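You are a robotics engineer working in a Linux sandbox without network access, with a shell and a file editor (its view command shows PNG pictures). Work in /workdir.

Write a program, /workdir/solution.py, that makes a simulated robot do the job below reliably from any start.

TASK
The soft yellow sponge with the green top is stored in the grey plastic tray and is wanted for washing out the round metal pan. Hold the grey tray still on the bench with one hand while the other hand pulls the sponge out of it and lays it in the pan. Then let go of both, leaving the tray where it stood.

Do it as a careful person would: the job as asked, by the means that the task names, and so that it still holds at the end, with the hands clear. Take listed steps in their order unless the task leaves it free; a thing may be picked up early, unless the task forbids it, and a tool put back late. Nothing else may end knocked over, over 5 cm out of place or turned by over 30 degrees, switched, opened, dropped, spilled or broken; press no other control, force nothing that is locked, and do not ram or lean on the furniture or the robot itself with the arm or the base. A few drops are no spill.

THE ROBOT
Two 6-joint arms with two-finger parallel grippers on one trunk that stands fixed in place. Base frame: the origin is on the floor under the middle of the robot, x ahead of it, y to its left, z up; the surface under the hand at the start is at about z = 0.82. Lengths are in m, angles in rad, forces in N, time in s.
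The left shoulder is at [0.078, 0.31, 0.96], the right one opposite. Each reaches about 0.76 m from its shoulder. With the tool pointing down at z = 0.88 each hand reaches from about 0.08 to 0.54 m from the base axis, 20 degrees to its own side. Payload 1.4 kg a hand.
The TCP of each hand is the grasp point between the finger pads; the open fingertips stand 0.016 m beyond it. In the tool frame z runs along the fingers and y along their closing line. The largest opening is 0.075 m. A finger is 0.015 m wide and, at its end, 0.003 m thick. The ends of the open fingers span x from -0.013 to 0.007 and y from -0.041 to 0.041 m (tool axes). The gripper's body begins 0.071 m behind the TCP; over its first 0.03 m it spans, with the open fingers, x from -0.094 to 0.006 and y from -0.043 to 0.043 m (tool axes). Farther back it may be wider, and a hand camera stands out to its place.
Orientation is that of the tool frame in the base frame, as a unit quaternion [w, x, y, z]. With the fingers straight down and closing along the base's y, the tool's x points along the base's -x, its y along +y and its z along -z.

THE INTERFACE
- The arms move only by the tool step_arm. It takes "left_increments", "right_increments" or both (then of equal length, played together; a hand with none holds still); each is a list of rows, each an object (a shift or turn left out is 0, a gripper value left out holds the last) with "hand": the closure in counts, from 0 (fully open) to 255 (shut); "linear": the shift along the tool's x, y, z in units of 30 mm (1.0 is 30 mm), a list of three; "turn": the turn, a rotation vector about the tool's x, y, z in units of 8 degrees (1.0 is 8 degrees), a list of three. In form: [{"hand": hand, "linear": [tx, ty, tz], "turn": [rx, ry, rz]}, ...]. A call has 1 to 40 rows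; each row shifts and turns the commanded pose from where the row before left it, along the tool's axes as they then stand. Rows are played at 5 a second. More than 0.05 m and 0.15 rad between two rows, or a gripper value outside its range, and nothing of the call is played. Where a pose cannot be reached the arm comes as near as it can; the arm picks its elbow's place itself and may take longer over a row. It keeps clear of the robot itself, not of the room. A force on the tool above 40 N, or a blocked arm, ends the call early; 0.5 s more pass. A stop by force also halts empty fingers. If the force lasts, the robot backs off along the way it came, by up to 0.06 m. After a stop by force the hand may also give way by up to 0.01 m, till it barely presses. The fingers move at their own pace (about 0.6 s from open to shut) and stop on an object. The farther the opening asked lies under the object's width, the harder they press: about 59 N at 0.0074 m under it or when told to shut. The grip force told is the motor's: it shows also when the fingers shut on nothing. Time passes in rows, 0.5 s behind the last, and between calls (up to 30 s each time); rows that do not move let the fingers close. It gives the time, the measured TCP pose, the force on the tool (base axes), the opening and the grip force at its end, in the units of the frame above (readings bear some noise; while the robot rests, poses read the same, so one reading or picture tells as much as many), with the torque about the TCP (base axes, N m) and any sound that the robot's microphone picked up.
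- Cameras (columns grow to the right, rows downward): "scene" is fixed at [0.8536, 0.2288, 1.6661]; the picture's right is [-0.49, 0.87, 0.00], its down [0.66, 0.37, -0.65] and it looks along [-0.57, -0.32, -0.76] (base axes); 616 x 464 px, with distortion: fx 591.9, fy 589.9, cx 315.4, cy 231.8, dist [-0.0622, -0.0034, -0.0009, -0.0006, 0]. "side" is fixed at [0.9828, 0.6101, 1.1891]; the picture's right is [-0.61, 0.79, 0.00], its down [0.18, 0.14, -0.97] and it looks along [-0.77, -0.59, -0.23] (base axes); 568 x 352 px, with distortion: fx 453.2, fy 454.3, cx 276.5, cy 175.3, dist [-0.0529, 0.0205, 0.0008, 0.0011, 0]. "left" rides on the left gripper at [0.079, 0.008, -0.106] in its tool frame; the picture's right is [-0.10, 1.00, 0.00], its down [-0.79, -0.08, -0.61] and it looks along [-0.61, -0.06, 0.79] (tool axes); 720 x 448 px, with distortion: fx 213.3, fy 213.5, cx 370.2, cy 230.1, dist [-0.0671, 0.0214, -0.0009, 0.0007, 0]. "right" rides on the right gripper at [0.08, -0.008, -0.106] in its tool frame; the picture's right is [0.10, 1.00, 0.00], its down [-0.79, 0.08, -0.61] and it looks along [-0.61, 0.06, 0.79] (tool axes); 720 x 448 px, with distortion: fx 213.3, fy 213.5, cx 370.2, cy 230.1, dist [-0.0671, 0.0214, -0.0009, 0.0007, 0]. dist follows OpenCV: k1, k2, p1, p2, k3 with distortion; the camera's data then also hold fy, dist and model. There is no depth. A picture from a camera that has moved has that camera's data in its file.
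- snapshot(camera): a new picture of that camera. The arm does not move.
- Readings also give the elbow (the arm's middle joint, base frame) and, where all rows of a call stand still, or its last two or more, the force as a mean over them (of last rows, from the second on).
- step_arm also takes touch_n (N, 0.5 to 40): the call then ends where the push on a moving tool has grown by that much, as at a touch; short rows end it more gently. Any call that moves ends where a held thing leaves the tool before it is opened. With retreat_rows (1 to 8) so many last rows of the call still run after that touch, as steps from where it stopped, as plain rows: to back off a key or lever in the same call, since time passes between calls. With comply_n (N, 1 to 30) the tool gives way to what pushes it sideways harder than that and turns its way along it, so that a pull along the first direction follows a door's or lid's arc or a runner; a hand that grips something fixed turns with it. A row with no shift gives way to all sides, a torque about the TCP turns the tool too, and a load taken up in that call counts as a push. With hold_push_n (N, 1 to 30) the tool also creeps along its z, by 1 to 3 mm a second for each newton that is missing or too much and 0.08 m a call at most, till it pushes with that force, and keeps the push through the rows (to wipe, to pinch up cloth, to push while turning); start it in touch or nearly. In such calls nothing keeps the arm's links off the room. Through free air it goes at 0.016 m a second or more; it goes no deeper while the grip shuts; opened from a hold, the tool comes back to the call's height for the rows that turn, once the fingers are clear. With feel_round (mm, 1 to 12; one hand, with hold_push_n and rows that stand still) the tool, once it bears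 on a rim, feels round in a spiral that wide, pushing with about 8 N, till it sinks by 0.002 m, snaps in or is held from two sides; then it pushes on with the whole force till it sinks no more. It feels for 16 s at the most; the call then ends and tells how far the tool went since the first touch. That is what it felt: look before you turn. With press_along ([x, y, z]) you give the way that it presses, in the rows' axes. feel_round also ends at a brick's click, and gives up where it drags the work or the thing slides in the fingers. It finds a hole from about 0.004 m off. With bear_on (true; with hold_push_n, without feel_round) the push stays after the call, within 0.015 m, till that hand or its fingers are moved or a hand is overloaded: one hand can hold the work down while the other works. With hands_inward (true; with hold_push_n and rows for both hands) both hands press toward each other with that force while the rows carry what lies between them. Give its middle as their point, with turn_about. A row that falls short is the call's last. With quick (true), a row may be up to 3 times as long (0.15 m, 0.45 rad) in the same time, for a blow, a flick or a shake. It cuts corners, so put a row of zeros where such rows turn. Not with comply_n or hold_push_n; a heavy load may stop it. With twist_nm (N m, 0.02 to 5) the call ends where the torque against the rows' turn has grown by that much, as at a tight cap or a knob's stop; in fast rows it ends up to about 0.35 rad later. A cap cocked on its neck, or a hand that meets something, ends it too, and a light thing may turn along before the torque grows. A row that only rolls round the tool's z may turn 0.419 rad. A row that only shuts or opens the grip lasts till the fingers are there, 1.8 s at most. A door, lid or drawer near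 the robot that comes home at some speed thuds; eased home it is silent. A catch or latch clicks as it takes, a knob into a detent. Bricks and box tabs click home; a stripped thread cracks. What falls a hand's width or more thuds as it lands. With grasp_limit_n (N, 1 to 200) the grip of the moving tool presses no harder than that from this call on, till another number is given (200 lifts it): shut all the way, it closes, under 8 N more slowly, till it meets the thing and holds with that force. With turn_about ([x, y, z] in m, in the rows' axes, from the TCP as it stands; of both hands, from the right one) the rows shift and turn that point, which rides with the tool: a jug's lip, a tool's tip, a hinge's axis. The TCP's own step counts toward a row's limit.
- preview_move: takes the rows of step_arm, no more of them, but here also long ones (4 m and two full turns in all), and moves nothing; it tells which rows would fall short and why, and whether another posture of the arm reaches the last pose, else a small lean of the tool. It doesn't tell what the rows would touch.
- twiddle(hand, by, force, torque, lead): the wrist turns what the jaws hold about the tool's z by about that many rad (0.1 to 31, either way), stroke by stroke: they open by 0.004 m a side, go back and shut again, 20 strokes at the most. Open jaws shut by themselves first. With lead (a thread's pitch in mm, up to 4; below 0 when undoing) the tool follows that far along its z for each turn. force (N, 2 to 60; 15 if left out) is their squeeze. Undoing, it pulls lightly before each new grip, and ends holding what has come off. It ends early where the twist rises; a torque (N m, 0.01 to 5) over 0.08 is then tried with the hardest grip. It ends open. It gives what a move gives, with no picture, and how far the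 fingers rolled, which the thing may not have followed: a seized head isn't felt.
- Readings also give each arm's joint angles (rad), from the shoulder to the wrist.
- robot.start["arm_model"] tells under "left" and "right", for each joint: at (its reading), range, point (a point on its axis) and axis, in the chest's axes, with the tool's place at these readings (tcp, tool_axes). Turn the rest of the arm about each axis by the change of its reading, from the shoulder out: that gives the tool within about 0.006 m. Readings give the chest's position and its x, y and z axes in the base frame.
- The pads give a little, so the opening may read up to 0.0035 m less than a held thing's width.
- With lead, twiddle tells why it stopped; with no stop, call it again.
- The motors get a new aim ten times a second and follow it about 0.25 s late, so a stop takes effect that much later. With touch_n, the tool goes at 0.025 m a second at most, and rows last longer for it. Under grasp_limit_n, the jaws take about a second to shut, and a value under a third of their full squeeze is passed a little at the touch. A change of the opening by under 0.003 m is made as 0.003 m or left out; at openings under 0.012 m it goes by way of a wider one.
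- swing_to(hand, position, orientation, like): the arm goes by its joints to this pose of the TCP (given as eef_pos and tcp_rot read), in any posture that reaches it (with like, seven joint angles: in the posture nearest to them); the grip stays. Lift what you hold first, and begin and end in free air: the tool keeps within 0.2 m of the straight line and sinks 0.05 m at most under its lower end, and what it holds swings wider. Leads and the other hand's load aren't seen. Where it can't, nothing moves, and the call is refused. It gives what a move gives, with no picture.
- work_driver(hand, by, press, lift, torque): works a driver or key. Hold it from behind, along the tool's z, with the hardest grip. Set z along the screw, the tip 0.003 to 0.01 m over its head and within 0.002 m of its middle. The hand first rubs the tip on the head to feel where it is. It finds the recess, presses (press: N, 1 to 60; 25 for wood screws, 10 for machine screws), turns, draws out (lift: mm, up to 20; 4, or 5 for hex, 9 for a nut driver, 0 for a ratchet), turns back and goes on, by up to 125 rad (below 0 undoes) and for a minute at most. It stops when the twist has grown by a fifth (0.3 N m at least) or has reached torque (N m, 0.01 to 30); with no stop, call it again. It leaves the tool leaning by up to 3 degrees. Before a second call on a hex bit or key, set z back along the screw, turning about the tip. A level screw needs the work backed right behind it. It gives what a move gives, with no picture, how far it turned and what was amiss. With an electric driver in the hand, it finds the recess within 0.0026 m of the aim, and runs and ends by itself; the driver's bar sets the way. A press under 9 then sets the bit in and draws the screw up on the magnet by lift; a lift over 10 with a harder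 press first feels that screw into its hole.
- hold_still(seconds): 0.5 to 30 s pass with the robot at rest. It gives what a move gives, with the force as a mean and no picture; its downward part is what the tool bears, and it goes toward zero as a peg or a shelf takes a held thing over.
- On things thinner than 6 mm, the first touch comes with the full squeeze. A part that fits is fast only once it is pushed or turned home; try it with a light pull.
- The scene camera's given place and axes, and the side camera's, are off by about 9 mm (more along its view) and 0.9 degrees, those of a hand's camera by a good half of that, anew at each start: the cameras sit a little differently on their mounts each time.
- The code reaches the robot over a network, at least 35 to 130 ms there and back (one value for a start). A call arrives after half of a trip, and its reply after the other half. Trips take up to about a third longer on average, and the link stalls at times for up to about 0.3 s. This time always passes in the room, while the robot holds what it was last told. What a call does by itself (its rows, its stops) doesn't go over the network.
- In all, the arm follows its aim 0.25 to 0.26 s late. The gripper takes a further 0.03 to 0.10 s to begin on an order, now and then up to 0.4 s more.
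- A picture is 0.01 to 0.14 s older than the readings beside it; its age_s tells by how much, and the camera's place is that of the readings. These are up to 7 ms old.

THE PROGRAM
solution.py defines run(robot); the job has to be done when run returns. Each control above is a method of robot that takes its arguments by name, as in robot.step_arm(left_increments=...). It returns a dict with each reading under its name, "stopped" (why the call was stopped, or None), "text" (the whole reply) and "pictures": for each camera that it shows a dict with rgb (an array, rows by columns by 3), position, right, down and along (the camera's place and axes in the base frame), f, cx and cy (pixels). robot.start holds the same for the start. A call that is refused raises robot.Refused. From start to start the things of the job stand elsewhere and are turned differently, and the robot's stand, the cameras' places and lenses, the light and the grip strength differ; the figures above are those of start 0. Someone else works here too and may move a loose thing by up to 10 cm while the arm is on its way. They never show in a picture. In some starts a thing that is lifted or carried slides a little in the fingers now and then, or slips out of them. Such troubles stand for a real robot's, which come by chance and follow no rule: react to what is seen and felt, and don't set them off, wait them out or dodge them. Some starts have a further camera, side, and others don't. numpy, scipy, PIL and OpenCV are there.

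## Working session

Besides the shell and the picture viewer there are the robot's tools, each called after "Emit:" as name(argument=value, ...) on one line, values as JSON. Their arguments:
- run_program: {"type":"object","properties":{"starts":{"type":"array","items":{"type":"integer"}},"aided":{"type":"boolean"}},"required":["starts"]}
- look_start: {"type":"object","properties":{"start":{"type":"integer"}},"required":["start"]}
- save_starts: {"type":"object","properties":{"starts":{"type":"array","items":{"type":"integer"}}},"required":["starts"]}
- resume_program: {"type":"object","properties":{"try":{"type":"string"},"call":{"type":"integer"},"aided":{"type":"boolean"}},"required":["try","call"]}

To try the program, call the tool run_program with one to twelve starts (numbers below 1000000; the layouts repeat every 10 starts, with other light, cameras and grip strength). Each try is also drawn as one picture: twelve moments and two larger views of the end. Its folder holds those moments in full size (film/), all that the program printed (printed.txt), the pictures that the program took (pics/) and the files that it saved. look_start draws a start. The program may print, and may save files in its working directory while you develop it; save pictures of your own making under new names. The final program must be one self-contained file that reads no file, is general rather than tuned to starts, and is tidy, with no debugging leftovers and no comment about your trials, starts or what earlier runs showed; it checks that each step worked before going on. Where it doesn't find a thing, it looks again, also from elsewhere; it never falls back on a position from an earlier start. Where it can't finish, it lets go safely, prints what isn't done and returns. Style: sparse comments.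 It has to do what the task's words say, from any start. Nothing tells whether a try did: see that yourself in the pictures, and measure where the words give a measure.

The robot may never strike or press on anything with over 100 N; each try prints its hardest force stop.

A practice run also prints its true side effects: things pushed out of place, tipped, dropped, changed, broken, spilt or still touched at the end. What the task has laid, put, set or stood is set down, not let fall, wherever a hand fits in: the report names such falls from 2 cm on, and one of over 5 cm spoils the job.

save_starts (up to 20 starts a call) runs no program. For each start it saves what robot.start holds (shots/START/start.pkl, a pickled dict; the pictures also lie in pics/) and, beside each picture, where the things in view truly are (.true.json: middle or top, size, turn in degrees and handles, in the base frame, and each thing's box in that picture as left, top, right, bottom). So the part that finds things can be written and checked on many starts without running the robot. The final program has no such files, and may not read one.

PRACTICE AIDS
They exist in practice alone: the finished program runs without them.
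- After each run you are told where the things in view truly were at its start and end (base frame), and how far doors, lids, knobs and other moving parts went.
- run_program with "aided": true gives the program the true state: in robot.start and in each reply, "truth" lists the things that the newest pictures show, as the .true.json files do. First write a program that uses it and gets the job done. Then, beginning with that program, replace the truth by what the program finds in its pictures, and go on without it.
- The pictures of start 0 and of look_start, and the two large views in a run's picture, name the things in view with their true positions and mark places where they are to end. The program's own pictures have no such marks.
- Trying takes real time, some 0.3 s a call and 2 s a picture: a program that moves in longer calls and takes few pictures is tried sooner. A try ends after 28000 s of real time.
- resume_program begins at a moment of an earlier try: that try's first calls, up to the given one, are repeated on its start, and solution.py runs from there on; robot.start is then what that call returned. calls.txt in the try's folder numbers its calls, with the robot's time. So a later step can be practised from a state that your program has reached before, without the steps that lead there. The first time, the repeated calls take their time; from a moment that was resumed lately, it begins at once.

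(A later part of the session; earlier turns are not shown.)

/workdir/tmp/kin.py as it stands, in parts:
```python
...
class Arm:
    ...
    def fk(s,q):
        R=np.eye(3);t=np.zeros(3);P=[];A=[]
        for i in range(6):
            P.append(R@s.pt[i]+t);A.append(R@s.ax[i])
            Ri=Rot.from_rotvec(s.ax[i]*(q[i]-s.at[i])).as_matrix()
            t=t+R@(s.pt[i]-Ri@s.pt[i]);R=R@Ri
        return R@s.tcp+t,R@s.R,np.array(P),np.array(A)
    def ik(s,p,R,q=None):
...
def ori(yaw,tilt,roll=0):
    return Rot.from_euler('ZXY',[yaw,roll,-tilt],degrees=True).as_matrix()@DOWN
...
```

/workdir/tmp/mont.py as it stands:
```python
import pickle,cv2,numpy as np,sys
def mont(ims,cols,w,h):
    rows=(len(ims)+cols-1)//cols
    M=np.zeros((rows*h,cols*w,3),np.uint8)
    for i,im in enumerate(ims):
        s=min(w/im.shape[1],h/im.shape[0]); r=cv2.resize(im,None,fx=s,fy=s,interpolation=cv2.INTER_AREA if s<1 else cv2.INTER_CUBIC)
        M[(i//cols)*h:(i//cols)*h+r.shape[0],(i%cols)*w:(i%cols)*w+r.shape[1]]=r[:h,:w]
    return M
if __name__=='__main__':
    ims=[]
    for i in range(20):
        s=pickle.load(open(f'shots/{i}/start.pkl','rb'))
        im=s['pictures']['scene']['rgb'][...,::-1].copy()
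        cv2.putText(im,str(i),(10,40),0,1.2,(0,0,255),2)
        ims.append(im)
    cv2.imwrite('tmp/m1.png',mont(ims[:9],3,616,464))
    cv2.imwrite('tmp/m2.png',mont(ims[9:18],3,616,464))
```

Emit:
run_program(starts=[0], aided=true)

```text
start 0: the program ran to its end; ended at 27 s after 31 calls; force stops 0; side effects: none; picture: runs/002_start0/film.png
truly, at the start (base frame, m): parts tray middle [0.392, 0.12, 0.84], turned 0.0 degrees; sponge middle [0.393, 0.12, 0.84]; soil pan middle [0.418, -0.186, 0.845], turned -18.0 degrees; battery cell middle [0.552, -0.22, 0.852], turned -70.0 degrees; circuit board middle [0.592, -0.1, 0.828], turned -89.0 degrees; red servo horn middle [0.593, 0.346, 0.863], turned to 50.0 degrees (shut -80.0, open 80.0); servo middle [0.59, 0.36, 0.838], turned -96.0 degrees; circuit board middle [0.592, 0.0, 0.828], turned -90.0 degrees; battery cell middle [0.552, -0.4, 0.852], turned -70.0 degrees; blue servo horn middle [0.587, 0.265, 0.863], turned to -40.0 degrees (shut -80.0, open 80.0); servo middle [0.59, 0.28, 0.838], turned -86.0 degrees; board programmer flash key middle [0.692, -0.125, 0.865], slid to -0.0 (shut 0.0, open 0.003); circuit board middle [0.592, 0.1, 0.828], turned -92.0 degrees; cell tester contact arm middle [0.724, -0.25, 0.935], turned to 110.0 degrees (shut 0.0, open 110.0)
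truly, at the end (base frame, m): parts tray middle [0.392, 0.12, 0.84], turned 0.0 degrees; sponge middle [0.393, 0.12, 0.84]; soil pan middle [0.418, -0.186, 0.845], turned -18.0 degrees; blue servo horn middle [0.587, 0.265, 0.863], turned to -40.0 degrees (shut -80.0, open 80.0); servo middle [0.59, 0.28, 0.838], turned -86.0 degrees; red servo horn middle [0.593, 0.346, 0.863], turned to 50.0 degrees (shut -80.0, open 80.0); circuit board middle [0.592, 0.1, 0.828], turned -92.0 degrees; servo middle [0.59, 0.36, 0.838], turned -96.0 degrees; servo tester dial middle [0.7, 0.19, 0.882], turned to 0.0 degrees (shut 0.0, open 120.0); battery cell middle [0.552, -0.22, 0.852], turned -70.0 degrees; circuit board middle [0.592, 0.0, 0.828], turned -90.0 degrees; circuit board middle [0.592, -0.1, 0.828], turned -89.0 degrees; battery cell middle [0.552, -0.4, 0.852], turned -70.0 degrees; board programmer safety lid middle [0.713, -0.002, 0.876], turned to -0.0 degrees (shut 0.0, open 100.0); board programmer flash key middle [0.692, -0.125, 0.865], slid to -0.0 (shut 0.0, open 0.003); black test lead middle [0.775, 0.392, 0.833]
truly, parts that move: red servo horn turns from -80 (shut) to 80 (open) degrees: 50 at the start, 50 to 50 on the way, 50 at the end; blue servo horn turns from -80 (shut) to 80 (open) degrees: -40 at the start, -40 to -40 on the way, -40 at the end; board programmer flash key slides from 0 (shut) to 3 (open) mm: -0 at the start, -0 to -0 on the way, -0 at the end; cell tester contact arm turns from 0 (shut) to 110 (open) degrees: 110 at the start, 110 to 110 on the way, 110 at the end; servo tester dial turns from 0 (shut) to 120 (open) degrees: 0 at the start, 0 to 0 on the way, 0 at the end; board programmer safety lid turns from 0 (shut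) to 100 (open) degrees: -0 at the start, -0 to -0 on the way, -0 at the end
 [0.15, 0.11, 0.04], 'yaw': 0.0, 'tilt': 0, 'foot_top_z': [0.82, 0.86]}, {'name': 'sponge', 'centre': [0.393, 0.12, 0.84], 'corners': [[0.437, 0.089, 0.853], [0.438, 0.149, 0.853], [0.348, 0.15, 0.827], [0.347, 0.09, 0.827]], 'top_z': 0.856}, {'name': 'soil pan', 'centre': [0.418, -0.186, 0.845], 'size': [0.15, 0.146, 0.05], 'yaw': -18.0, 'tilt': 0, 'foot_top_z': [0.82, 0.87]}, {'name': 'blue servo horn', 'centre': [0.587, 0.265, 0.863], 'moves': 'turns', 'axis': [0.0, 0.0, 1.0], 'pivot': [0.591, 0.27, 0.86], 'now': -40.0, 'shut_open': [-80.0, 80.0]}, {'name': 'servo', 'centre': [0.59, 0.28, 0.838], 'size': [0.054, 0.02, 0.037], 'yaw': -86.0, 'tilt': 0, 'foot_top_z': [0.82, 0.857]}, {'name': 'red servo horn', 'centre': [0.593, 0.346, 0.863], 'moves': 'turns', 'axis': [0.0, 0.0, 1.0], 'pivot': [0.589, 0.35, 0.86], 'now': 50.0, 'shut_open': [-80.0, 80.0]}, {'name': 'circuit board', 'centre': [0.592, 0.1, 0.828], 'size': [0.07, 0.05, 0.016], 'yaw': -92.0, 'tilt': 0, 'foot_top_z': [0.82, 0.836]}, {'name': 'servo', 'centre': [0.59, 0.36, 0.838], 'size': [0.054, 0.02, 0.037], 'yaw': -96.0, 'tilt': 0, 'foot_top_z': [0.82, 0.857]}, {'name': 'servo tester dial', 'centre': [0.7, 0.19, 0.882], 'handles': [[0.7, 0.19, 0.885]], 'moves': 'turns', 'axis': [0.0, 0.0, -1.0], 'pivot': [0.7, 0.19, 0.87], 'now': 0.0, 'shut_open': [0.0, 120.0]}, {'name': 'battery cell', 'centre': [0.552, -0.22, 0.852], 'size': [0.018, 0.018, 0.065], 'yaw': -70.0, 'tilt': 0, 'foot_top_z': [0.82, 0.885]}, {'name': 'circuit board', 'centre': [0.592, 0.0, 0.828], 'size': [0.07, 0.05, 0.016], 'yaw': -90.0, 'tilt': 0, 'foot_top_z': [0.82, 0.836]}, {'name': 'circuit board', 'centre': [0.592, -0.1, 0.828], 'size': [0.07, 0.05, 0.016], 'yaw':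 -89.0, 'tilt': 0, 'foot_top_z': [0.82, 0.836]}, {'name': 'battery cell', 'centre': [0.552, -0.4, 0.852], 'size': [0.018, 0.018, 0.065], 'yaw': -70.0, 'tilt': 0, 'foot_top_z': [0.82, 0.885]}, {'name': 'board programmer safety lid', 'centre': [0.713, -0.002, 0.876], 'handles': [[0.644, -0.002, 0.872]], 'moves': 'turns', 'axis': [0.0, 1.0, 0.0], 'pivot': [0.768, -0.002, 0.86], 'now': -0.0, 'shut_open': [0.0, 100.0]}, {'name': 'board programmer flash key', 'centre': [0.692, -0.125, 0.865], 'moves': 'slides', 'axis': [0.0, 0.0, -1.0], 'now': -0.0, 'shut_open': [0.0, 0.003]}, {'name': 'black test lead', 'centre': [0.775, 0.392, 0.833], 'corners': [[0.816, 0.396, 0.832], [0.826, 0.43, 0.846], [0.717, 0.415, 0.844], [0.73, 0.39, 0.833]], 'top_z': 0.846}], 'pictures': {}}
```

```bash
cd /workdir; ls runs/002_start0 runs/002_start0/pics | head -40; cut -c1-330 runs/002_start0/printed.txt; head -5 runs/002_start0/calls.txt | cut -c1-300
```

```text
runs/002_start0:
calls.txt
film
film.png
log.pkl
pics
printed.txt
solution.py

runs/002_start0/pics:
000_left.json
000_left.png
000_right.json
000_right.png
000_scene.json
000_scene.png
000_side.json
000_side.png
019_side.json
019_side.png
023_side.json
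023_side.png
026_side.json
026_side.png
030_side.json
030_side.png
033_side.json
033_side.png
a left 1.8 None err [-3.5  0.6  0.6] [ 0.     -0.1146 -0.2292] F [-7.5, 0.5, -3.9] 0.075 []
clock: 1.8
left_eef_pos: [0.3565, 0.3006, 1.0006]
left_tcp_rot: [0.001, 0.002, 1.0, 0.0]
left_contact_force: [-7.5, 0.5, -3.9]
left_moment: [-0.01, -0.02, -0.01]
left_grip_width: 0.075
left_grip_force: 0.0
left_joint angles: [-0.002, 0.265, 0.0, 1.44, 1.433, 1.571, -0.005]
left_elbow: [0.1491, 0.2998, 1.2149]
right_eef_pos: [0.304, -0.1471, 1.0197]
right_tcp_rot: [0.012, 0.001, 1.0, 0.003]
right_contact_force: [0.4, 0.0, 0.4]
right_moment: [0.02, -0.01, -0.02]
right_grip_width: 0.075
right_grip_force: 0.2
right_joint angles: [0.49, 0.197, 0.0, 1.445, 1.475, 1.578, 0.492]
right_elbow: [0.123, -0.266, 1.2191]
left joints allow a turn about the tool's z of: [2.094, -2.094]
chest position: [-0.0001, -0.0, 0.9599]
chest axes: [[1.0, 0.0, 0.0], [0.0, 1.0, 0.0], [0.0, 0.0, 1.0]]
zero left 2.6 None err [-3.3  0.5  0.6] [-0.1146 -0.1146 -0.2292] F [-4.2, -0.4, -2.1] 0.075 []
zero left 3.4 None err [-3.2  0.5  0.6] [-0.1146 -0.1146 -0.2292] F [-4.5, 0.2, -1.7] 0.075 []
zero left 4.2 None err [-3.2  0.5  0.6] [-0.1146 -0.1146 -0.2292] F [-3.6, -0.1, -1.6] 0.075 []
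zero left 5.0 None err [-3.2  0.5  0.6] [-0.1146 -0.2292 -0.2292] F [-3.8, 1.3, -1.4] 0.075 []
small left 5.8 None err [-2.7  1.6  0.7] [-0.1146 -0.1146 -0.1146] F [-4.8, 0.7, -2.0] 0.075 []
small left 6.6 None err [-2.5  1.2  0.6] [-0.1146 -0.1146 -0.2292] F [-3.2, -0.6, -1.5] 0.075 []
small left 7.4 None err [-2.7  1.   0.4] [-0.1146 -0.1146 -0.2292] F [-3.4, 1.7, -1.8] 0.075 []
small left 8.2 None err [-2.7  1.7  0.4] [-0.1146 -0.1146 -0.2292] F [-2.0, 0.3, -0.4] 0.075 []
smallz left 9.1 None err [-1.1  1.4  2.8] [-0.1146 -0.3438 -0.2292] F [-0.8, 1.0, 0.0] 0.075 []
smallz left 9.9 None err [-0.7  1.2  2.9] [-0.1146 -0.4584 -0.1146] F [0.2, 0.1, 1.2] 0.075 []
smallz left 10.7 None err [-0.9  1.2  2.1] [-0.1146 -0.3438 -0.2292] F [0.1, 0.6, 0.4] 0.075 []
smallz left 11.5 None err [-0.3  1.3  3. ] [-0.1146 -0.4584 -0.2292] F [2.7, -0.1, 3.7] 0.075 []
 right 12.5 None err [  4.9  29.6 -21.8] [ 0.     -1.0313 -0.1146] F [1.5, 1.3, -2.5] 0.075 []
pose left 14.3 None err [-1.7  0.9  1.6] [-0.0036 -0.3623  0.4418] F [-6.1, 1.9, -1.8] 0.075 []
pose left 15.1 None err [-1.7  0.5  1.7] [-0.0409 -0.4706  0.4418] F [-5.3, 1.7, -1.4] 0.075 []
pose left 16.4 None err [ 0.6  0.3 -2.9] [0.2511 0.5149 0.561 ] F [6.6, -2.1, 2.2] 0.075 []
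pose left 17.2 None err [ 0.6  0.4 -2.9] [0.2511 0.5149 0.561 ] F [4.6, -1.6, 1.0] 0.075 []
pose left 18.7 None err [ 0.6  0.2 -3.3] [0.0979 0.462  0.2017] F [4.3, -1.5, 0.4] 0.0 []
pose left 19.5 None err [ 0.6  0.2 -3.3] [0.0979 0.462  0.2017] F [4.8, -1.0, 1.6] 0.0 []
pose left 23.0 None err [-0.3 -1.3 -3.3] [ 0.0675  0.508  -0.5503] F [3.9, -0.3, 0.8] 0.0 []
pose left 23.8 None err [-0.3 -1.2 -3.2] [ 0.0675  0.508  -0.5503] F [4.3, -0.5, 1.3] 0.0 []
pose left 25.3 None err [-0.5 -0.7 -3.2] [ 0.0675  0.5082 -0.2963] F [4.7, -0.9, 2.1] 0.075 []
pose left 26.2 None err [-0.5 -0.7 -3.2] [ 0.0675  0.5082 -0.2963] F [4.2, 0.0, 1.2] 0.075 []
left hand would fall short: row 7, 8, 9, 10, 11, 12, 13 (row 7: joint 4 at its end (1 is at the shoulder); short by 0.021 m and 0.035 rad; no clear posture reaches the last pose from here)
{'stopped': None, 'text': 'every row is in reach', 'every row is in reach': '', 'truth': [{'name': 'parts tray', 'centre': [0.392, 0.12, 0.84], 'size': [0.15, 0.11, 0.04], 'yaw': 0.0, 'tilt': 0, 'foot_top_z': [0.82, 0.86]}, {'name': 'sponge', 'centre': [0.393, 0.12, 0.84], 'corners': [[0.437, 0.089, 0.853], [0.438, 0.149, 0.853]
1 1.8 s step_arm
2 2.6 s step_arm
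3 3.4 s step_arm
4 4.2 s step_arm
5 5.0 s step_arm
```

```bash
cd /workdir; cat > tmp/cam.py <<'E'
import numpy as np,cv2
from scipy.spatial.transform import Rotation as Rot
def pose(r,s):
    w,x,y,z=r[s+'_tcp_rot']; return np.array(r[s+'_eef_pos']),Rot.from_quat([x,y,z,w]).as_matrix()
def proj(c,P):
    R=np.array([c['right'],c['down'],c['along']]);X=(np.atleast_2d(P)-np.array(c['position']))@R.T
    x,y=X[:,0]/X[:,2],X[:,1]/X[:,2];k1,k2,p1,p2,k3=c['dist'];r=x*x+y*y;g=1+k1*r+k2*r*r+k3*r**3
    return np.c_[c['f']*(x*g+2*p1*x*y+p2*(r+2*x*x))+c['cx'],c['fy']*(y*g+p1*(r+2*y*y)+2*p2*x*y)+c['cy']]
E
cat > tmp/g.py <<'E'
import pickle,sys;sys.path.insert(0,'tmp')
from cam import *
from mont import mont
L=pickle.load(open('runs/002_start0/log.pkl','rb'))
ims=[]
for r in L:
    if r.get('pictures'):
        c=r['pictures']['side'];p,R=pose(r,'left')
        S=5
        im=(255*(c['rgb'][...,::-1]/255.)**0.5).astype(np.uint8)
        im=cv2.resize(im,None,fx=S,fy=S,interpolation=cv2.INTER_CUBIC)
        # grid facing the camera
        v=R.T@(p-c['position']);ax=0 if abs(v[1])>abs(v[0]) else 1
        for a in np.arange(-0.1,0.101,0.02):
            for z in np.arange(-0.24,0.021,0.02):
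                t=np.zeros(3);t[ax]=a;t[2]=z
                u=(proj(c,p+R@t)[0]+.5)*S
                cv2.circle(im,tuple(u.astype(int)),2,(0,0,255) if abs(a)<1e-6 or abs(z)<1e-6 else (0,255,0),-1)
        u=(proj(c,p)[0]*S).astype(int)
        ims.append(im[max(0,u[1]-900):u[1]+100,u[0]-450:u[0]+450])
cv2.imwrite('tmp/m1.png',mont(ims[1:],2,900,1000))
E
python3 tmp/g.py
```

```text
Traceback (most recent call last):
  File "/workdir/tmp/g.py", line 8, in <module>
    c=r['pictures']['side'];p,R=pose(r,'left')
                                ~~~~^^^^^^^^^^
  File "/workdir/tmp/cam.py", line 4, in pose
    w,x,y,z=r[s+'_tcp_rot']; return np.array(r[s+'_eef_pos']),Rot.from_quat([x,y,z,w]).as_matrix()
            ~^^^^^^^^^^^^^^
KeyError: 'left_tcp_rot'
```

View /workdir/tmp/m1.png

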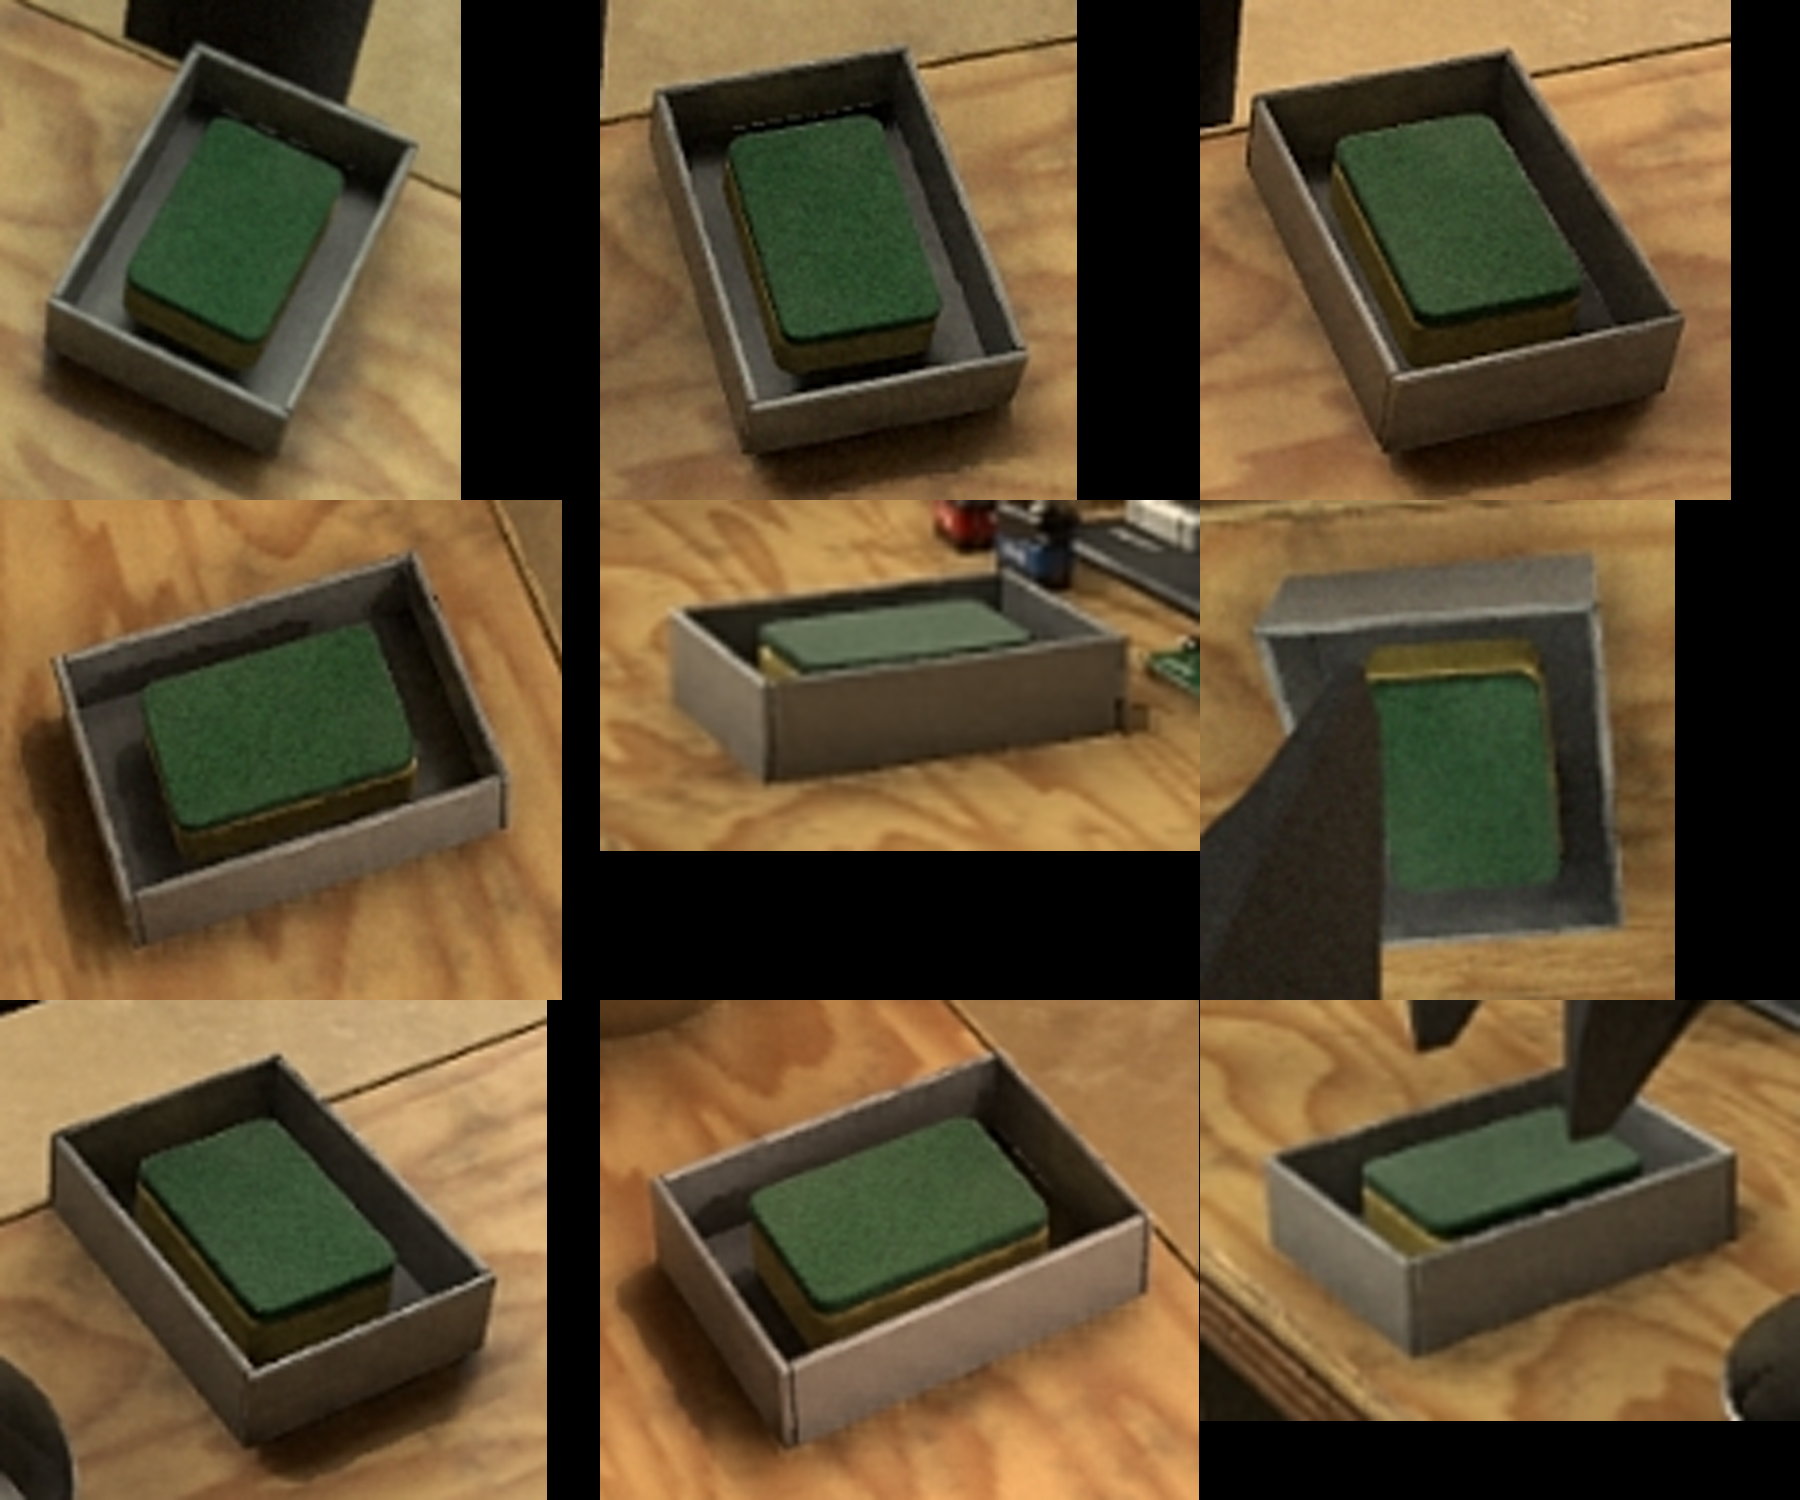

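```bash
cd /workdir; sed -i "s/^for r in L:/for j,r in enumerate(L):/; s/pose(r,'left')/pose(L[j-1],'left');print([k for k in r], r['text'][:200])/; s/2,900,1000/4,450,500/; s/S=5/S=5/" tmp/g.py; sed -i "s/mont(ims\[1:\],4,450,500)/mont(ims[1:],2,720,800)/" tmp/g.py; python3 tmp/g.py
```

```text
['stopped', 'text', 'taken', 'truth', 'pictures'] taken
['stopped', 'text', 'taken', 'truth', 'pictures'] taken
['stopped', 'text', 'taken', 'truth', 'pictures'] taken
['stopped', 'text', 'taken', 'truth', 'pictures'] taken
['stopped', 'text', 'taken', 'truth', 'pictures'] taken
```

View /workdir/tmp/m1.png

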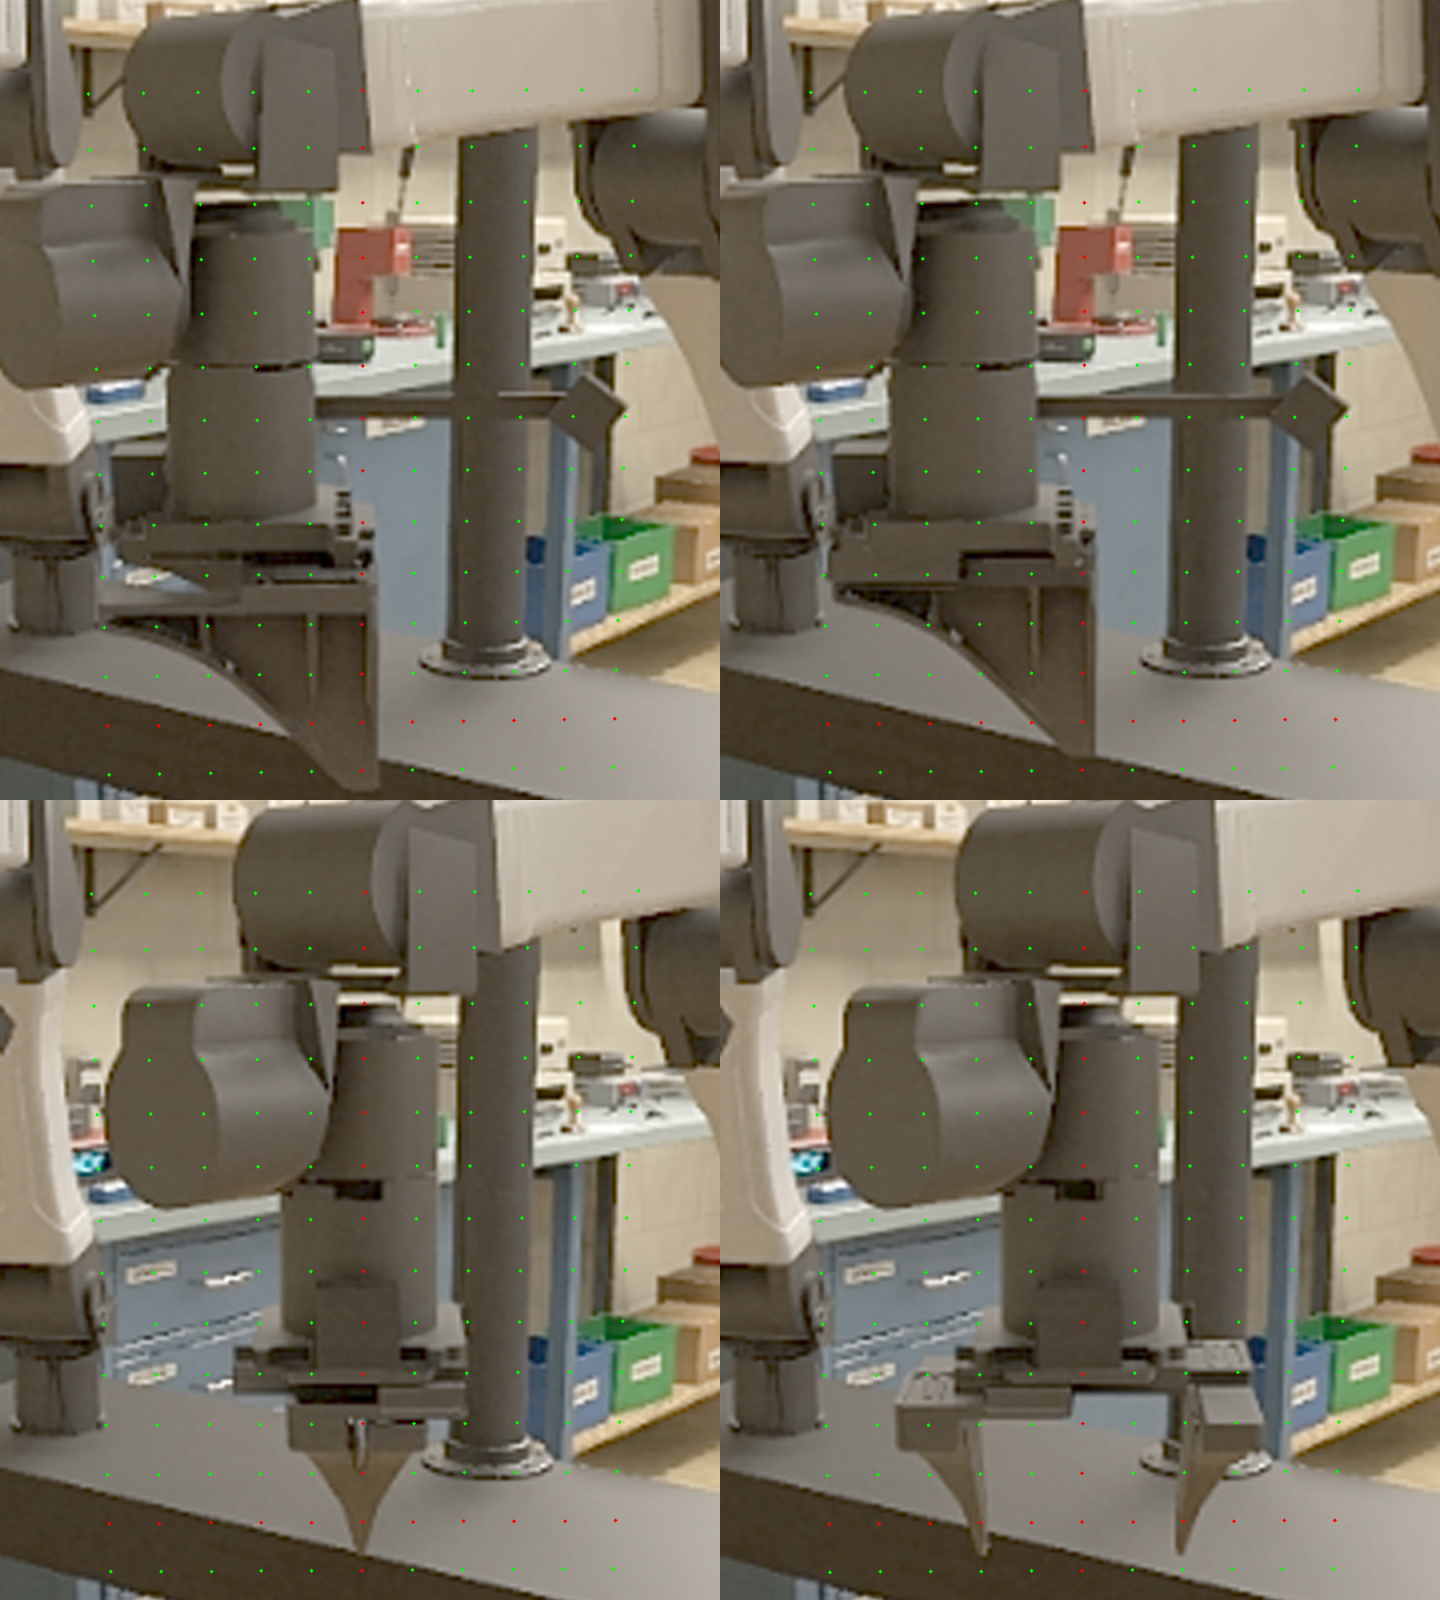

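```bash
cd /workdir; cat > tmp/search.py <<'E'
import sys;sys.path.insert(0,'tmp')
from kin import *
from scipy.spatial import cKDTree as KD
import itertools
def box(x,y,z,h=0.008):
    g=[np.linspace(a,b,max(2,int(np.ceil((b-a)/h))+1)) for a,b in (x,y,z)]
    G=np.stack(np.meshgrid(*g,indexing='ij'),-1);m=np.ones(G.shape[:3],bool);m[1:-1,1:-1,1:-1]=False
    return G[m]
def cyl(a,b,r,h=0.01):
    a=np.array(a,float);b=np.array(b,float);d=b-a;L=np.linalg.norm(d);d/=L;u=np.cross(d,[.3,.5,.81]);u/=np.linalg.norm(u);v=np.cross(d,u)
    t=np.linspace(0,2*np.pi,max(5,int(2*np.pi*r/h)),endpoint=False);c=np.outer(np.cos(t),u)+np.outer(np.sin(t),v)
    return np.vstack([a+d*s+r*c for s in np.linspace(0,L,int(L/h)+2)]+[a+.5*r*c,b+.5*r*c])
def hand(w,side):
    P=[]
    for z in np.arange(0.016,-0.058,-0.006):
        xb=np.interp(-z,[-0.016,0,0.022,0.037,0.047],[-0.008,-0.021,-0.042,-0.064,-0.096])
        t=np.interp(-z,[-0.016,0,0.02,0.035,0.05],[0.003,0.006,0.012,0.021,0.026])
        for x in np.linspace(xb,0.006,int((0.006-xb)/0.007)+2):
            for s in(1,-1):
                for y in (0,t/2,t):P.append([x,s*(w/2+y),z])
    F=np.array(P);cy=0.008 if side=='left' else -0.008
    B=np.vstack([box((-.096,.006),(-.043,.043),(-.08,-.057)),cyl((-.044,0,-.08),(-.044,0,-.2),.03),box((-.096,-.07),(-.016,.016),(-.105,-.08)),cyl((-.015,0,-.125),(.075,cy,-.125),.006),box((.07,.1),(cy-.012,cy+.012),(-.138,-.106))])
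    return F,B
def links(A,q):
    p,R,P,ax=A.fk(q)
    w=p+R@np.array([-0.044,0,-0.166]);d=P[4]-w;d/=np.linalg.norm(d)
    return np.vstack([cyl(w+d*.03,w+d*.095,.033),cyl(P[3]-ax[3]*.04,P[3]+ax[3]*.04,.033),cyl(P[3],P[2],.03,0.02)])
s=pickle.load(open('shots/9/start.pkl','rb'));RA=Arm(s,'right');LA=Arm(s,'left')
def tray(x0,y0):
    W={'far':box((.072,.075),(-.055,.055),(.82,.86),.004),'near':box((-.075,-.072),(-.055,.055),(.82,.86),.004),'left':box((-.075,.075),(.052,.055),(.82,.86),.004),'right':box((-.075,.075),(-.055,-.052),(.82,.86),.004)}
    return {k:v+[x0,y0,0] for k,v in W.items()},box((-.045,.045),(-.03,.03),(.824,.856),.005)+[x0,y0,0]
ang=np.linspace(0,2*np.pi,120);PAN=KD(np.vstack([np.c_[r*np.cos(ang),r*np.sin(ang),0*ang+z] for r,z in[(.073,.87),(.071,.855),(.069,.84)]]))
if __name__=='__main__':
  for x0,y0 in [(0.452,0.07),(0.384,0.02),(0.392,0.12)]:
    W,S=tray(x0,y0);Rs=[];Ls=[]
    for o,b,roll in itertools.product((-.025,-.015,0,.015,.025),(20,28,35,42,50),(0,10)):
        p=np.array([x0+o,y0,.846]);R=ori(0,b,roll);q,e=RA.ik(p,R);q2,e2=RA.ik(p+[-.01,-.01,.06],R)
        if max(e,e2)>1e-3 or q2[2]<0.5:continue
        F,B=hand(.075,'right');H=np.vstack([F,B])@R.T+p
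        if H[:,2].min()<0.824:continue
        pan=PAN.query(np.vstack(hand(.066,'right'))@R.T+[o*.7,0,.846])[0].min()
        Rs.append(((o,b,roll,round(pan,3)),np.vstack([H,links(RA,q)])))
    for wall,ts,yaws in (('far',(0,.02,.035),(-90,90)),('near',(0,.02,.035),(-90,90)),('left',(-.058,-.04,.04,.058),(0,180))):
        for t,yaw,a in itertools.product(ts,yaws,(-30,-15,0,15,30,42,52)):
            p=np.array({'far':[x0+.0735,y0+t,.852],'near':[x0-.0735,y0+t,.852],'left':[x0+t,y0+.0535,.852]}[wall]);R=ori(yaw,a)
            q,e=LA.ik(p,R)
            if e>1e-3:continue
            F,B=hand(.003,'left');H=np.vstack([F,B])@R.T+p
            own=KD(np.vstack([v for k,v in W.items() if k!=wall]+[S])).query(H)[0].min()
            if own<0.005 or H[:,2].min()<0.83:continue
            Ls.append(((wall,t,yaw,a,round(own,3),round(q[5],2)),KD(np.vstack([H,links(LA,q)]))))
    res=[(T.query(P,distance_upper_bound=0.06)[0].min(),l,r) for l,T in Ls for r,P in Rs]
    print(x0,y0,len(Ls),len(Rs))
    for wall in('far','near','left'):
        for pm in (0.004,0.012):
            for d,l,r in sorted([z for z in res if z[1][0]==wall and z[2][3]>pm],key=lambda z:-z[0])[:3]:print('  ',round(d,3),*l,'|',*r)
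E
time python3 tmp/search.py
```

```text
0.452 0.07 36 28
   0.012 far 0 -90 42 0.016 -1.16 | -0.015 42 0 0.005
   0.011 far 0 -90 52 0.014 -1.16 | -0.015 42 0 0.005
   0.01 far 0 90 0 0.017 1.95 | -0.015 42 0 0.005
   0.002 far 0 90 0 0.017 1.95 | 0 20 0 0.018
   0.002 far 0.02 -90 15 0.019 -1.14 | 0.015 35 0 0.015
   0.002 far 0.02 -90 52 0.008 -1.22 | 0 20 0 0.018
   0.003 near 0.02 -90 52 0.008 -1.08 | 0.025 28 0 0.014
   0.002 near 0.02 -90 52 0.008 -1.08 | 0.025 35 0 0.017
   0.002 near 0 -90 0 0.017 -0.86 | 0.025 28 0 0.014
   0.003 near 0.02 -90 52 0.008 -1.08 | 0.025 28 0 0.014
   0.002 near 0.02 -90 52 0.008 -1.08 | 0.025 35 0 0.017
   0.002 near 0 -90 0 0.017 -0.86 | 0.025 28 0 0.014
   0.006 left -0.04 0 52 0.008 0.41 | 0.025 28 0 0.014
   0.004 left -0.04 0 52 0.008 0.41 | 0 20 0 0.018
   0.004 left -0.04 0 52 0.008 0.41 | 0.015 28 0 0.018
   0.006 left -0.04 0 52 0.008 0.41 | 0.025 28 0 0.014
   0.004 left -0.04 0 52 0.008 0.41 | 0 20 0 0.018
   0.004 left -0.04 0 52 0.008 0.41 | 0.015 28 0 0.018
0.384 0.02 38 30
   0.012 far 0 -90 42 0.016 -0.97 | -0.015 42 0 0.005
   0.011 far 0 -90 52 0.014 -0.95 | -0.015 42 0 0.005
   0.01 far 0 -90 42 0.016 -0.97 | -0.025 35 0 0.005
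   0.002 far 0 -90 0 0.017 -0.89 | -0.015 20 0 0.014
   0.002 far 0 -90 0 0.017 -0.89 | 0 20 0 0.018
   0.002 far 0.02 -90 15 0.019 -0.98 | 0.015 35 0 0.015
   0.003 near 0.02 -90 52 0.008 -0.78 | 0.025 28 0 0.014
   0.002 near 0.02 -90 -15 0.011 -0.61 | 0.025 20 0 0.011
   0.002 near 0 -90 0 0.017 -0.66 | 0 20 0 0.018
   0.003 near 0.02 -90 52 0.008 -0.78 | 0.025 28 0 0.014
   0.002 near 0 -90 0 0.017 -0.66 | 0 20 0 0.018
   0.002 near 0 -90 0 0.017 -0.66 | 0.015 20 0 0.015
   0.007 left -0.04 0 52 0.008 0.66 | 0.025 20 0 0.011
   0.007 left -0.04 0 52 0.008 0.66 | 0.015 20 0 0.015
   0.006 left -0.04 0 52 0.008 0.66 | 0.025 28 0 0.014
   0.007 left -0.04 0 52 0.008 0.66 | 0.015 20 0 0.015
   0.006 left -0.04 0 52 0.008 0.66 | 0.025 28 0 0.014
   0.004 left -0.04 0 52 0.008 0.66 | 0 20 0 0.018
0.392 0.12 44 27
   0.016 far 0.035 -90 -15 0.007 -1.04 | -0.015 42 0 0.005
   0.012 far 0 -90 42 0.016 -1.25 | -0.015 42 0 0.005
   0.012 far 0.02 -90 0 0.019 -1.11 | -0.015 42 0 0.005
   0.002 far 0.035 -90 -15 0.007 -1.04 | 0.015 35 0 0.015
   0.002 far 0 -90 0 0.017 -1.07 | -0.015 20 0 0.014
   0.002 far 0 90 0 0.017 1.89 | -0.015 20 0 0.014
   0.002 near 0.02 -90 52 0.008 -1.23 | 0.025 35 0 0.017
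   0.002 near 0.02 -90 52 0.008 -1.23 | 0.025 28 0 0.014
   0.002 near 0 -90 15 0.019 -0.95 | 0.025 35 0 0.017
   0.002 near 0.02 -90 52 0.008 -1.23 | 0.025 35 0 0.017
   0.002 near 0.02 -90 52 0.008 -1.23 | 0.025 28 0 0.014
   0.002 near 0 -90 15 0.019 -0.95 | 0.025 35 0 0.017
   0.006 left -0.04 0 52 0.008 0.39 | 0.025 28 0 0.014
   0.004 left -0.04 0 52 0.008 0.39 | 0.025 35 0 0.017
   0.004 left -0.04 0 52 0.008 0.39 | 0.015 28 0 0.018
   0.006 left -0.04 0 52 0.008 0.39 | 0.025 28 0 0.014
   0.004 left -0.04 0 52 0.008 0.39 | 0.025 35 0 0.017
   0.004 left -0.04 0 52 0.008 0.39 | 0.015 28 0 0.018
real	0m13.517s
user	0m13.164s
sys	0m0.103s
```

```bash
cd /workdir; cat > tmp/search2.py <<'E'
import sys;sys.path.insert(0,'tmp')
from search import *
for x0,y0 in [(0.452,0.07),(0.384,0.02),(0.392,0.12)]:
    W,S=tray(x0,y0);Rs=[];Ls=[];TW=KD(np.vstack(list(W.values())))
    for o,b,roll,yw in itertools.product((-.02,-.01,.01,.02),(10,18,26,34,42),(0,7,14),(0,)):
        R=ori(yw,b,roll);F,B=hand(.075,'right');H=np.vstack([F,B])@R.T
        p=np.array([x0+o,y0,.830-H[:,2].min()]);H=H+p;q,e=RA.ik(p,R);q2,e2=RA.ik(p+[-.01,-.02,.055],R)
        if max(e,e2)>1e-3 or q2[2]<0.45:continue
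        pan=PAN.query(np.vstack(hand(.066,'right'))@R.T+[o*.8,0,p[2]])[0].min()
        Rs.append(((o,b,roll,yw,round(TW.query(H)[0].min(),3),round(pan,3)),np.vstack([H,links(RA,q)])))
    for wall,ts,yaws in (('far',(-.02,0,.02,.035),(-90,90)),('near',(0,.02,.035),(-90,90)),('left',(-.06,-.05,-.04,.04,.058),(0,180))):
        for t,yaw,a in itertools.product(ts,yaws,(-30,-15,0,15,30,42,52,60)):
            R=ori(yaw,a);F,B=hand(.003,'left');H=np.vstack([F,B])@R.T
            p=np.array({'far':[x0+.0735,y0+t,0],'near':[x0-.0735,y0+t,0],'left':[x0+t,y0+.0535,0]}[wall]);p[2]=0.843-(F@R.T)[:,2].min();H=H+p
            q,e=LA.ik(p,R)
            if e>1e-3:continue
            own=KD(np.vstack([v for k,v in W.items() if k!=wall]+[S])).query(H)[0].min()
            if own<0.005 or H[H[:,0]>0.27,2].min()<0.83:continue
            Ls.append(((wall,t,yaw,a,round(own,3),round(q[5],2)),KD(np.vstack([H,links(LA,q)]))))
    res=[(T.query(P,distance_upper_bound=0.06)[0].min(),l,r) for l,T in Ls for r,P in Rs]
    print(x0,y0,len(Ls),len(Rs))
    for wall in('far','near','left'):
        for rm in (7,14):
            for d,l,r in sorted([z for z in res if z[1][0]==wall and z[2][2]==rm and z[2][5]>0.004],key=lambda z:-z[0])[:3]:print('  ',round(d,3),*l,'|',*r)
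E
time python3 tmp/search2.py
```

```text
0.452 0.07 57 52
   0.003 far -0.02 90 -15 0.019 1.92 | -0.02 26 7 0 0.002 0.007
   0.003 far 0 90 -15 0.012 1.88 | -0.01 34 7 0 0.002 0.006
   0.003 far 0 90 -15 0.012 1.88 | -0.02 26 7 0 0.002 0.007
   0.002 far -0.02 90 -15 0.019 1.92 | -0.01 26 14 0 0.001 0.006
   0.002 far 0.02 90 0 0.008 1.91 | -0.01 26 14 0 0.001 0.006
   0.002 far 0 90 -15 0.012 1.88 | -0.01 10 14 0 0.002 0.011
   0.011 near 0.02 -90 52 0.012 -1.08 | 0.02 26 7 0 0.002 0.012
   0.01 near 0.02 -90 52 0.012 -1.08 | 0.01 18 7 0 0.003 0.013
   0.01 near 0.02 -90 52 0.012 -1.08 | 0.02 18 7 0 0.003 0.009
   0.021 near 0.02 -90 52 0.012 -1.08 | 0.01 10 14 0 0.002 0.006
   0.021 near 0.02 -90 52 0.012 -1.08 | 0.02 18 14 0 0.001 0.007
   0.02 near 0 90 -15 0.012 2.01 | 0.02 18 14 0 0.001 0.007
   0.016 left -0.05 0 52 0.006 0.43 | 0.01 18 7 0 0.003 0.013
   0.016 left -0.04 0 52 0.012 0.41 | 0.02 18 7 0 0.003 0.009
   0.016 left -0.05 0 52 0.006 0.43 | 0.02 18 7 0 0.003 0.009
   0.025 left -0.05 0 52 0.006 0.43 | 0.01 10 14 0 0.002 0.006
   0.024 left -0.05 0 52 0.006 0.43 | 0.02 18 14 0 0.001 0.007
   0.019 left -0.05 0 52 0.006 0.43 | 0.02 26 14 0 0.002 0.01
0.384 0.02 56 60
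   0.003 far 0 90 -15 0.012 2.04 | -0.01 34 7 0 0.002 0.006
   0.003 far 0 90 -15 0.012 2.04 | -0.02 26 7 0 0.002 0.007
   0.002 far 0 90 -15 0.012 2.04 | 0.01 34 7 0 0.002 0.011
   0.002 far 0 90 -15 0.012 2.04 | -0.01 10 14 0 0.002 0.011
   0.002 far 0.035 -90 42 0.006 -1.06 | -0.01 26 14 0 0.001 0.006
   0.002 far 0.02 -90 30 0.02 -1.01 | -0.01 26 14 0 0.001 0.006
   0.011 near 0.02 -90 52 0.012 -0.78 | 0.02 26 7 0 0.002 0.012
   0.01 near 0.02 -90 52 0.012 -0.78 | 0.01 18 7 0 0.003 0.013
   0.01 near 0.02 -90 52 0.012 -0.78 | 0.01 10 7 0 0.003 0.008
   0.021 near 0.02 -90 52 0.012 -0.78 | 0.01 10 14 0 0.002 0.006
   0.021 near 0.02 -90 52 0.012 -0.78 | 0.02 18 14 0 0.001 0.007
   0.018 near 0.035 -90 42 0.006 -0.84 | 0.02 18 14 0 0.001 0.007
   0.018 left -0.04 0 52 0.012 0.66 | 0.01 10 7 0 0.003 0.008
   0.018 left -0.04 0 60 0.007 0.61 | 0.01 10 7 0 0.003 0.008
   0.018 left -0.05 0 52 0.006 0.69 | 0.01 10 7 0 0.003 0.008
   0.028 left -0.04 0 60 0.007 0.61 | 0.01 10 14 0 0.002 0.006
   0.025 left -0.04 0 60 0.007 0.61 | 0.02 18 14 0 0.001 0.007
   0.025 left -0.05 0 52 0.006 0.69 | 0.01 10 14 0 0.002 0.006
0.392 0.12 70 52
   0.005 far 0.035 -90 -15 0.007 -1.04 | -0.01 34 7 0 0.002 0.006
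   0.003 far -0.02 90 -15 0.019 1.85 | -0.02 26 7 0 0.002 0.007
   0.003 far 0 90 -15 0.012 1.81 | -0.01 34 7 0 0.002 0.006
   0.002 far -0.02 90 -15 0.019 1.85 | -0.01 26 14 0 0.001 0.006
   0.002 far 0.02 90 0 0.008 1.85 | -0.01 26 14 0 0.001 0.006
   0.002 far 0.02 -90 -15 0.019 -1.01 | 0.02 42 14 0 0.002 0.005
   0.011 near 0.02 -90 52 0.012 -1.23 | 0.02 26 7 0 0.002 0.012
   0.01 near 0.02 -90 52 0.012 -1.23 | 0.01 18 7 0 0.003 0.013
   0.01 near 0.02 -90 52 0.012 -1.23 | 0.02 18 7 0 0.003 0.009
   0.021 near 0.02 -90 52 0.012 -1.23 | 0.01 10 14 0 0.002 0.006
   0.021 near 0.02 -90 52 0.012 -1.23 | 0.02 18 14 0 0.001 0.007
   0.018 near 0.035 -90 42 0.006 -1.24 | 0.02 18 14 0 0.001 0.007
   0.016 left -0.04 0 60 0.007 0.36 | 0.01 18 7 0 0.003 0.013
   0.016 left -0.05 0 52 0.006 0.41 | 0.01 18 7 0 0.003 0.013
   0.016 left -0.04 0 52 0.012 0.39 | 0.02 18 7 0 0.003 0.009
   0.028 left -0.04 0 60 0.007 0.36 | 0.01 10 14 0 0.002 0.006
   0.025 left -0.04 0 60 0.007 0.36 | 0.02 18 14 0 0.001 0.007
   0.025 left -0.05 0 52 0.006 0.41 | 0.01 10 14 0 0.002 0.006
real	0m33.749s
user	0m32.205s
sys	0m0.121s
```

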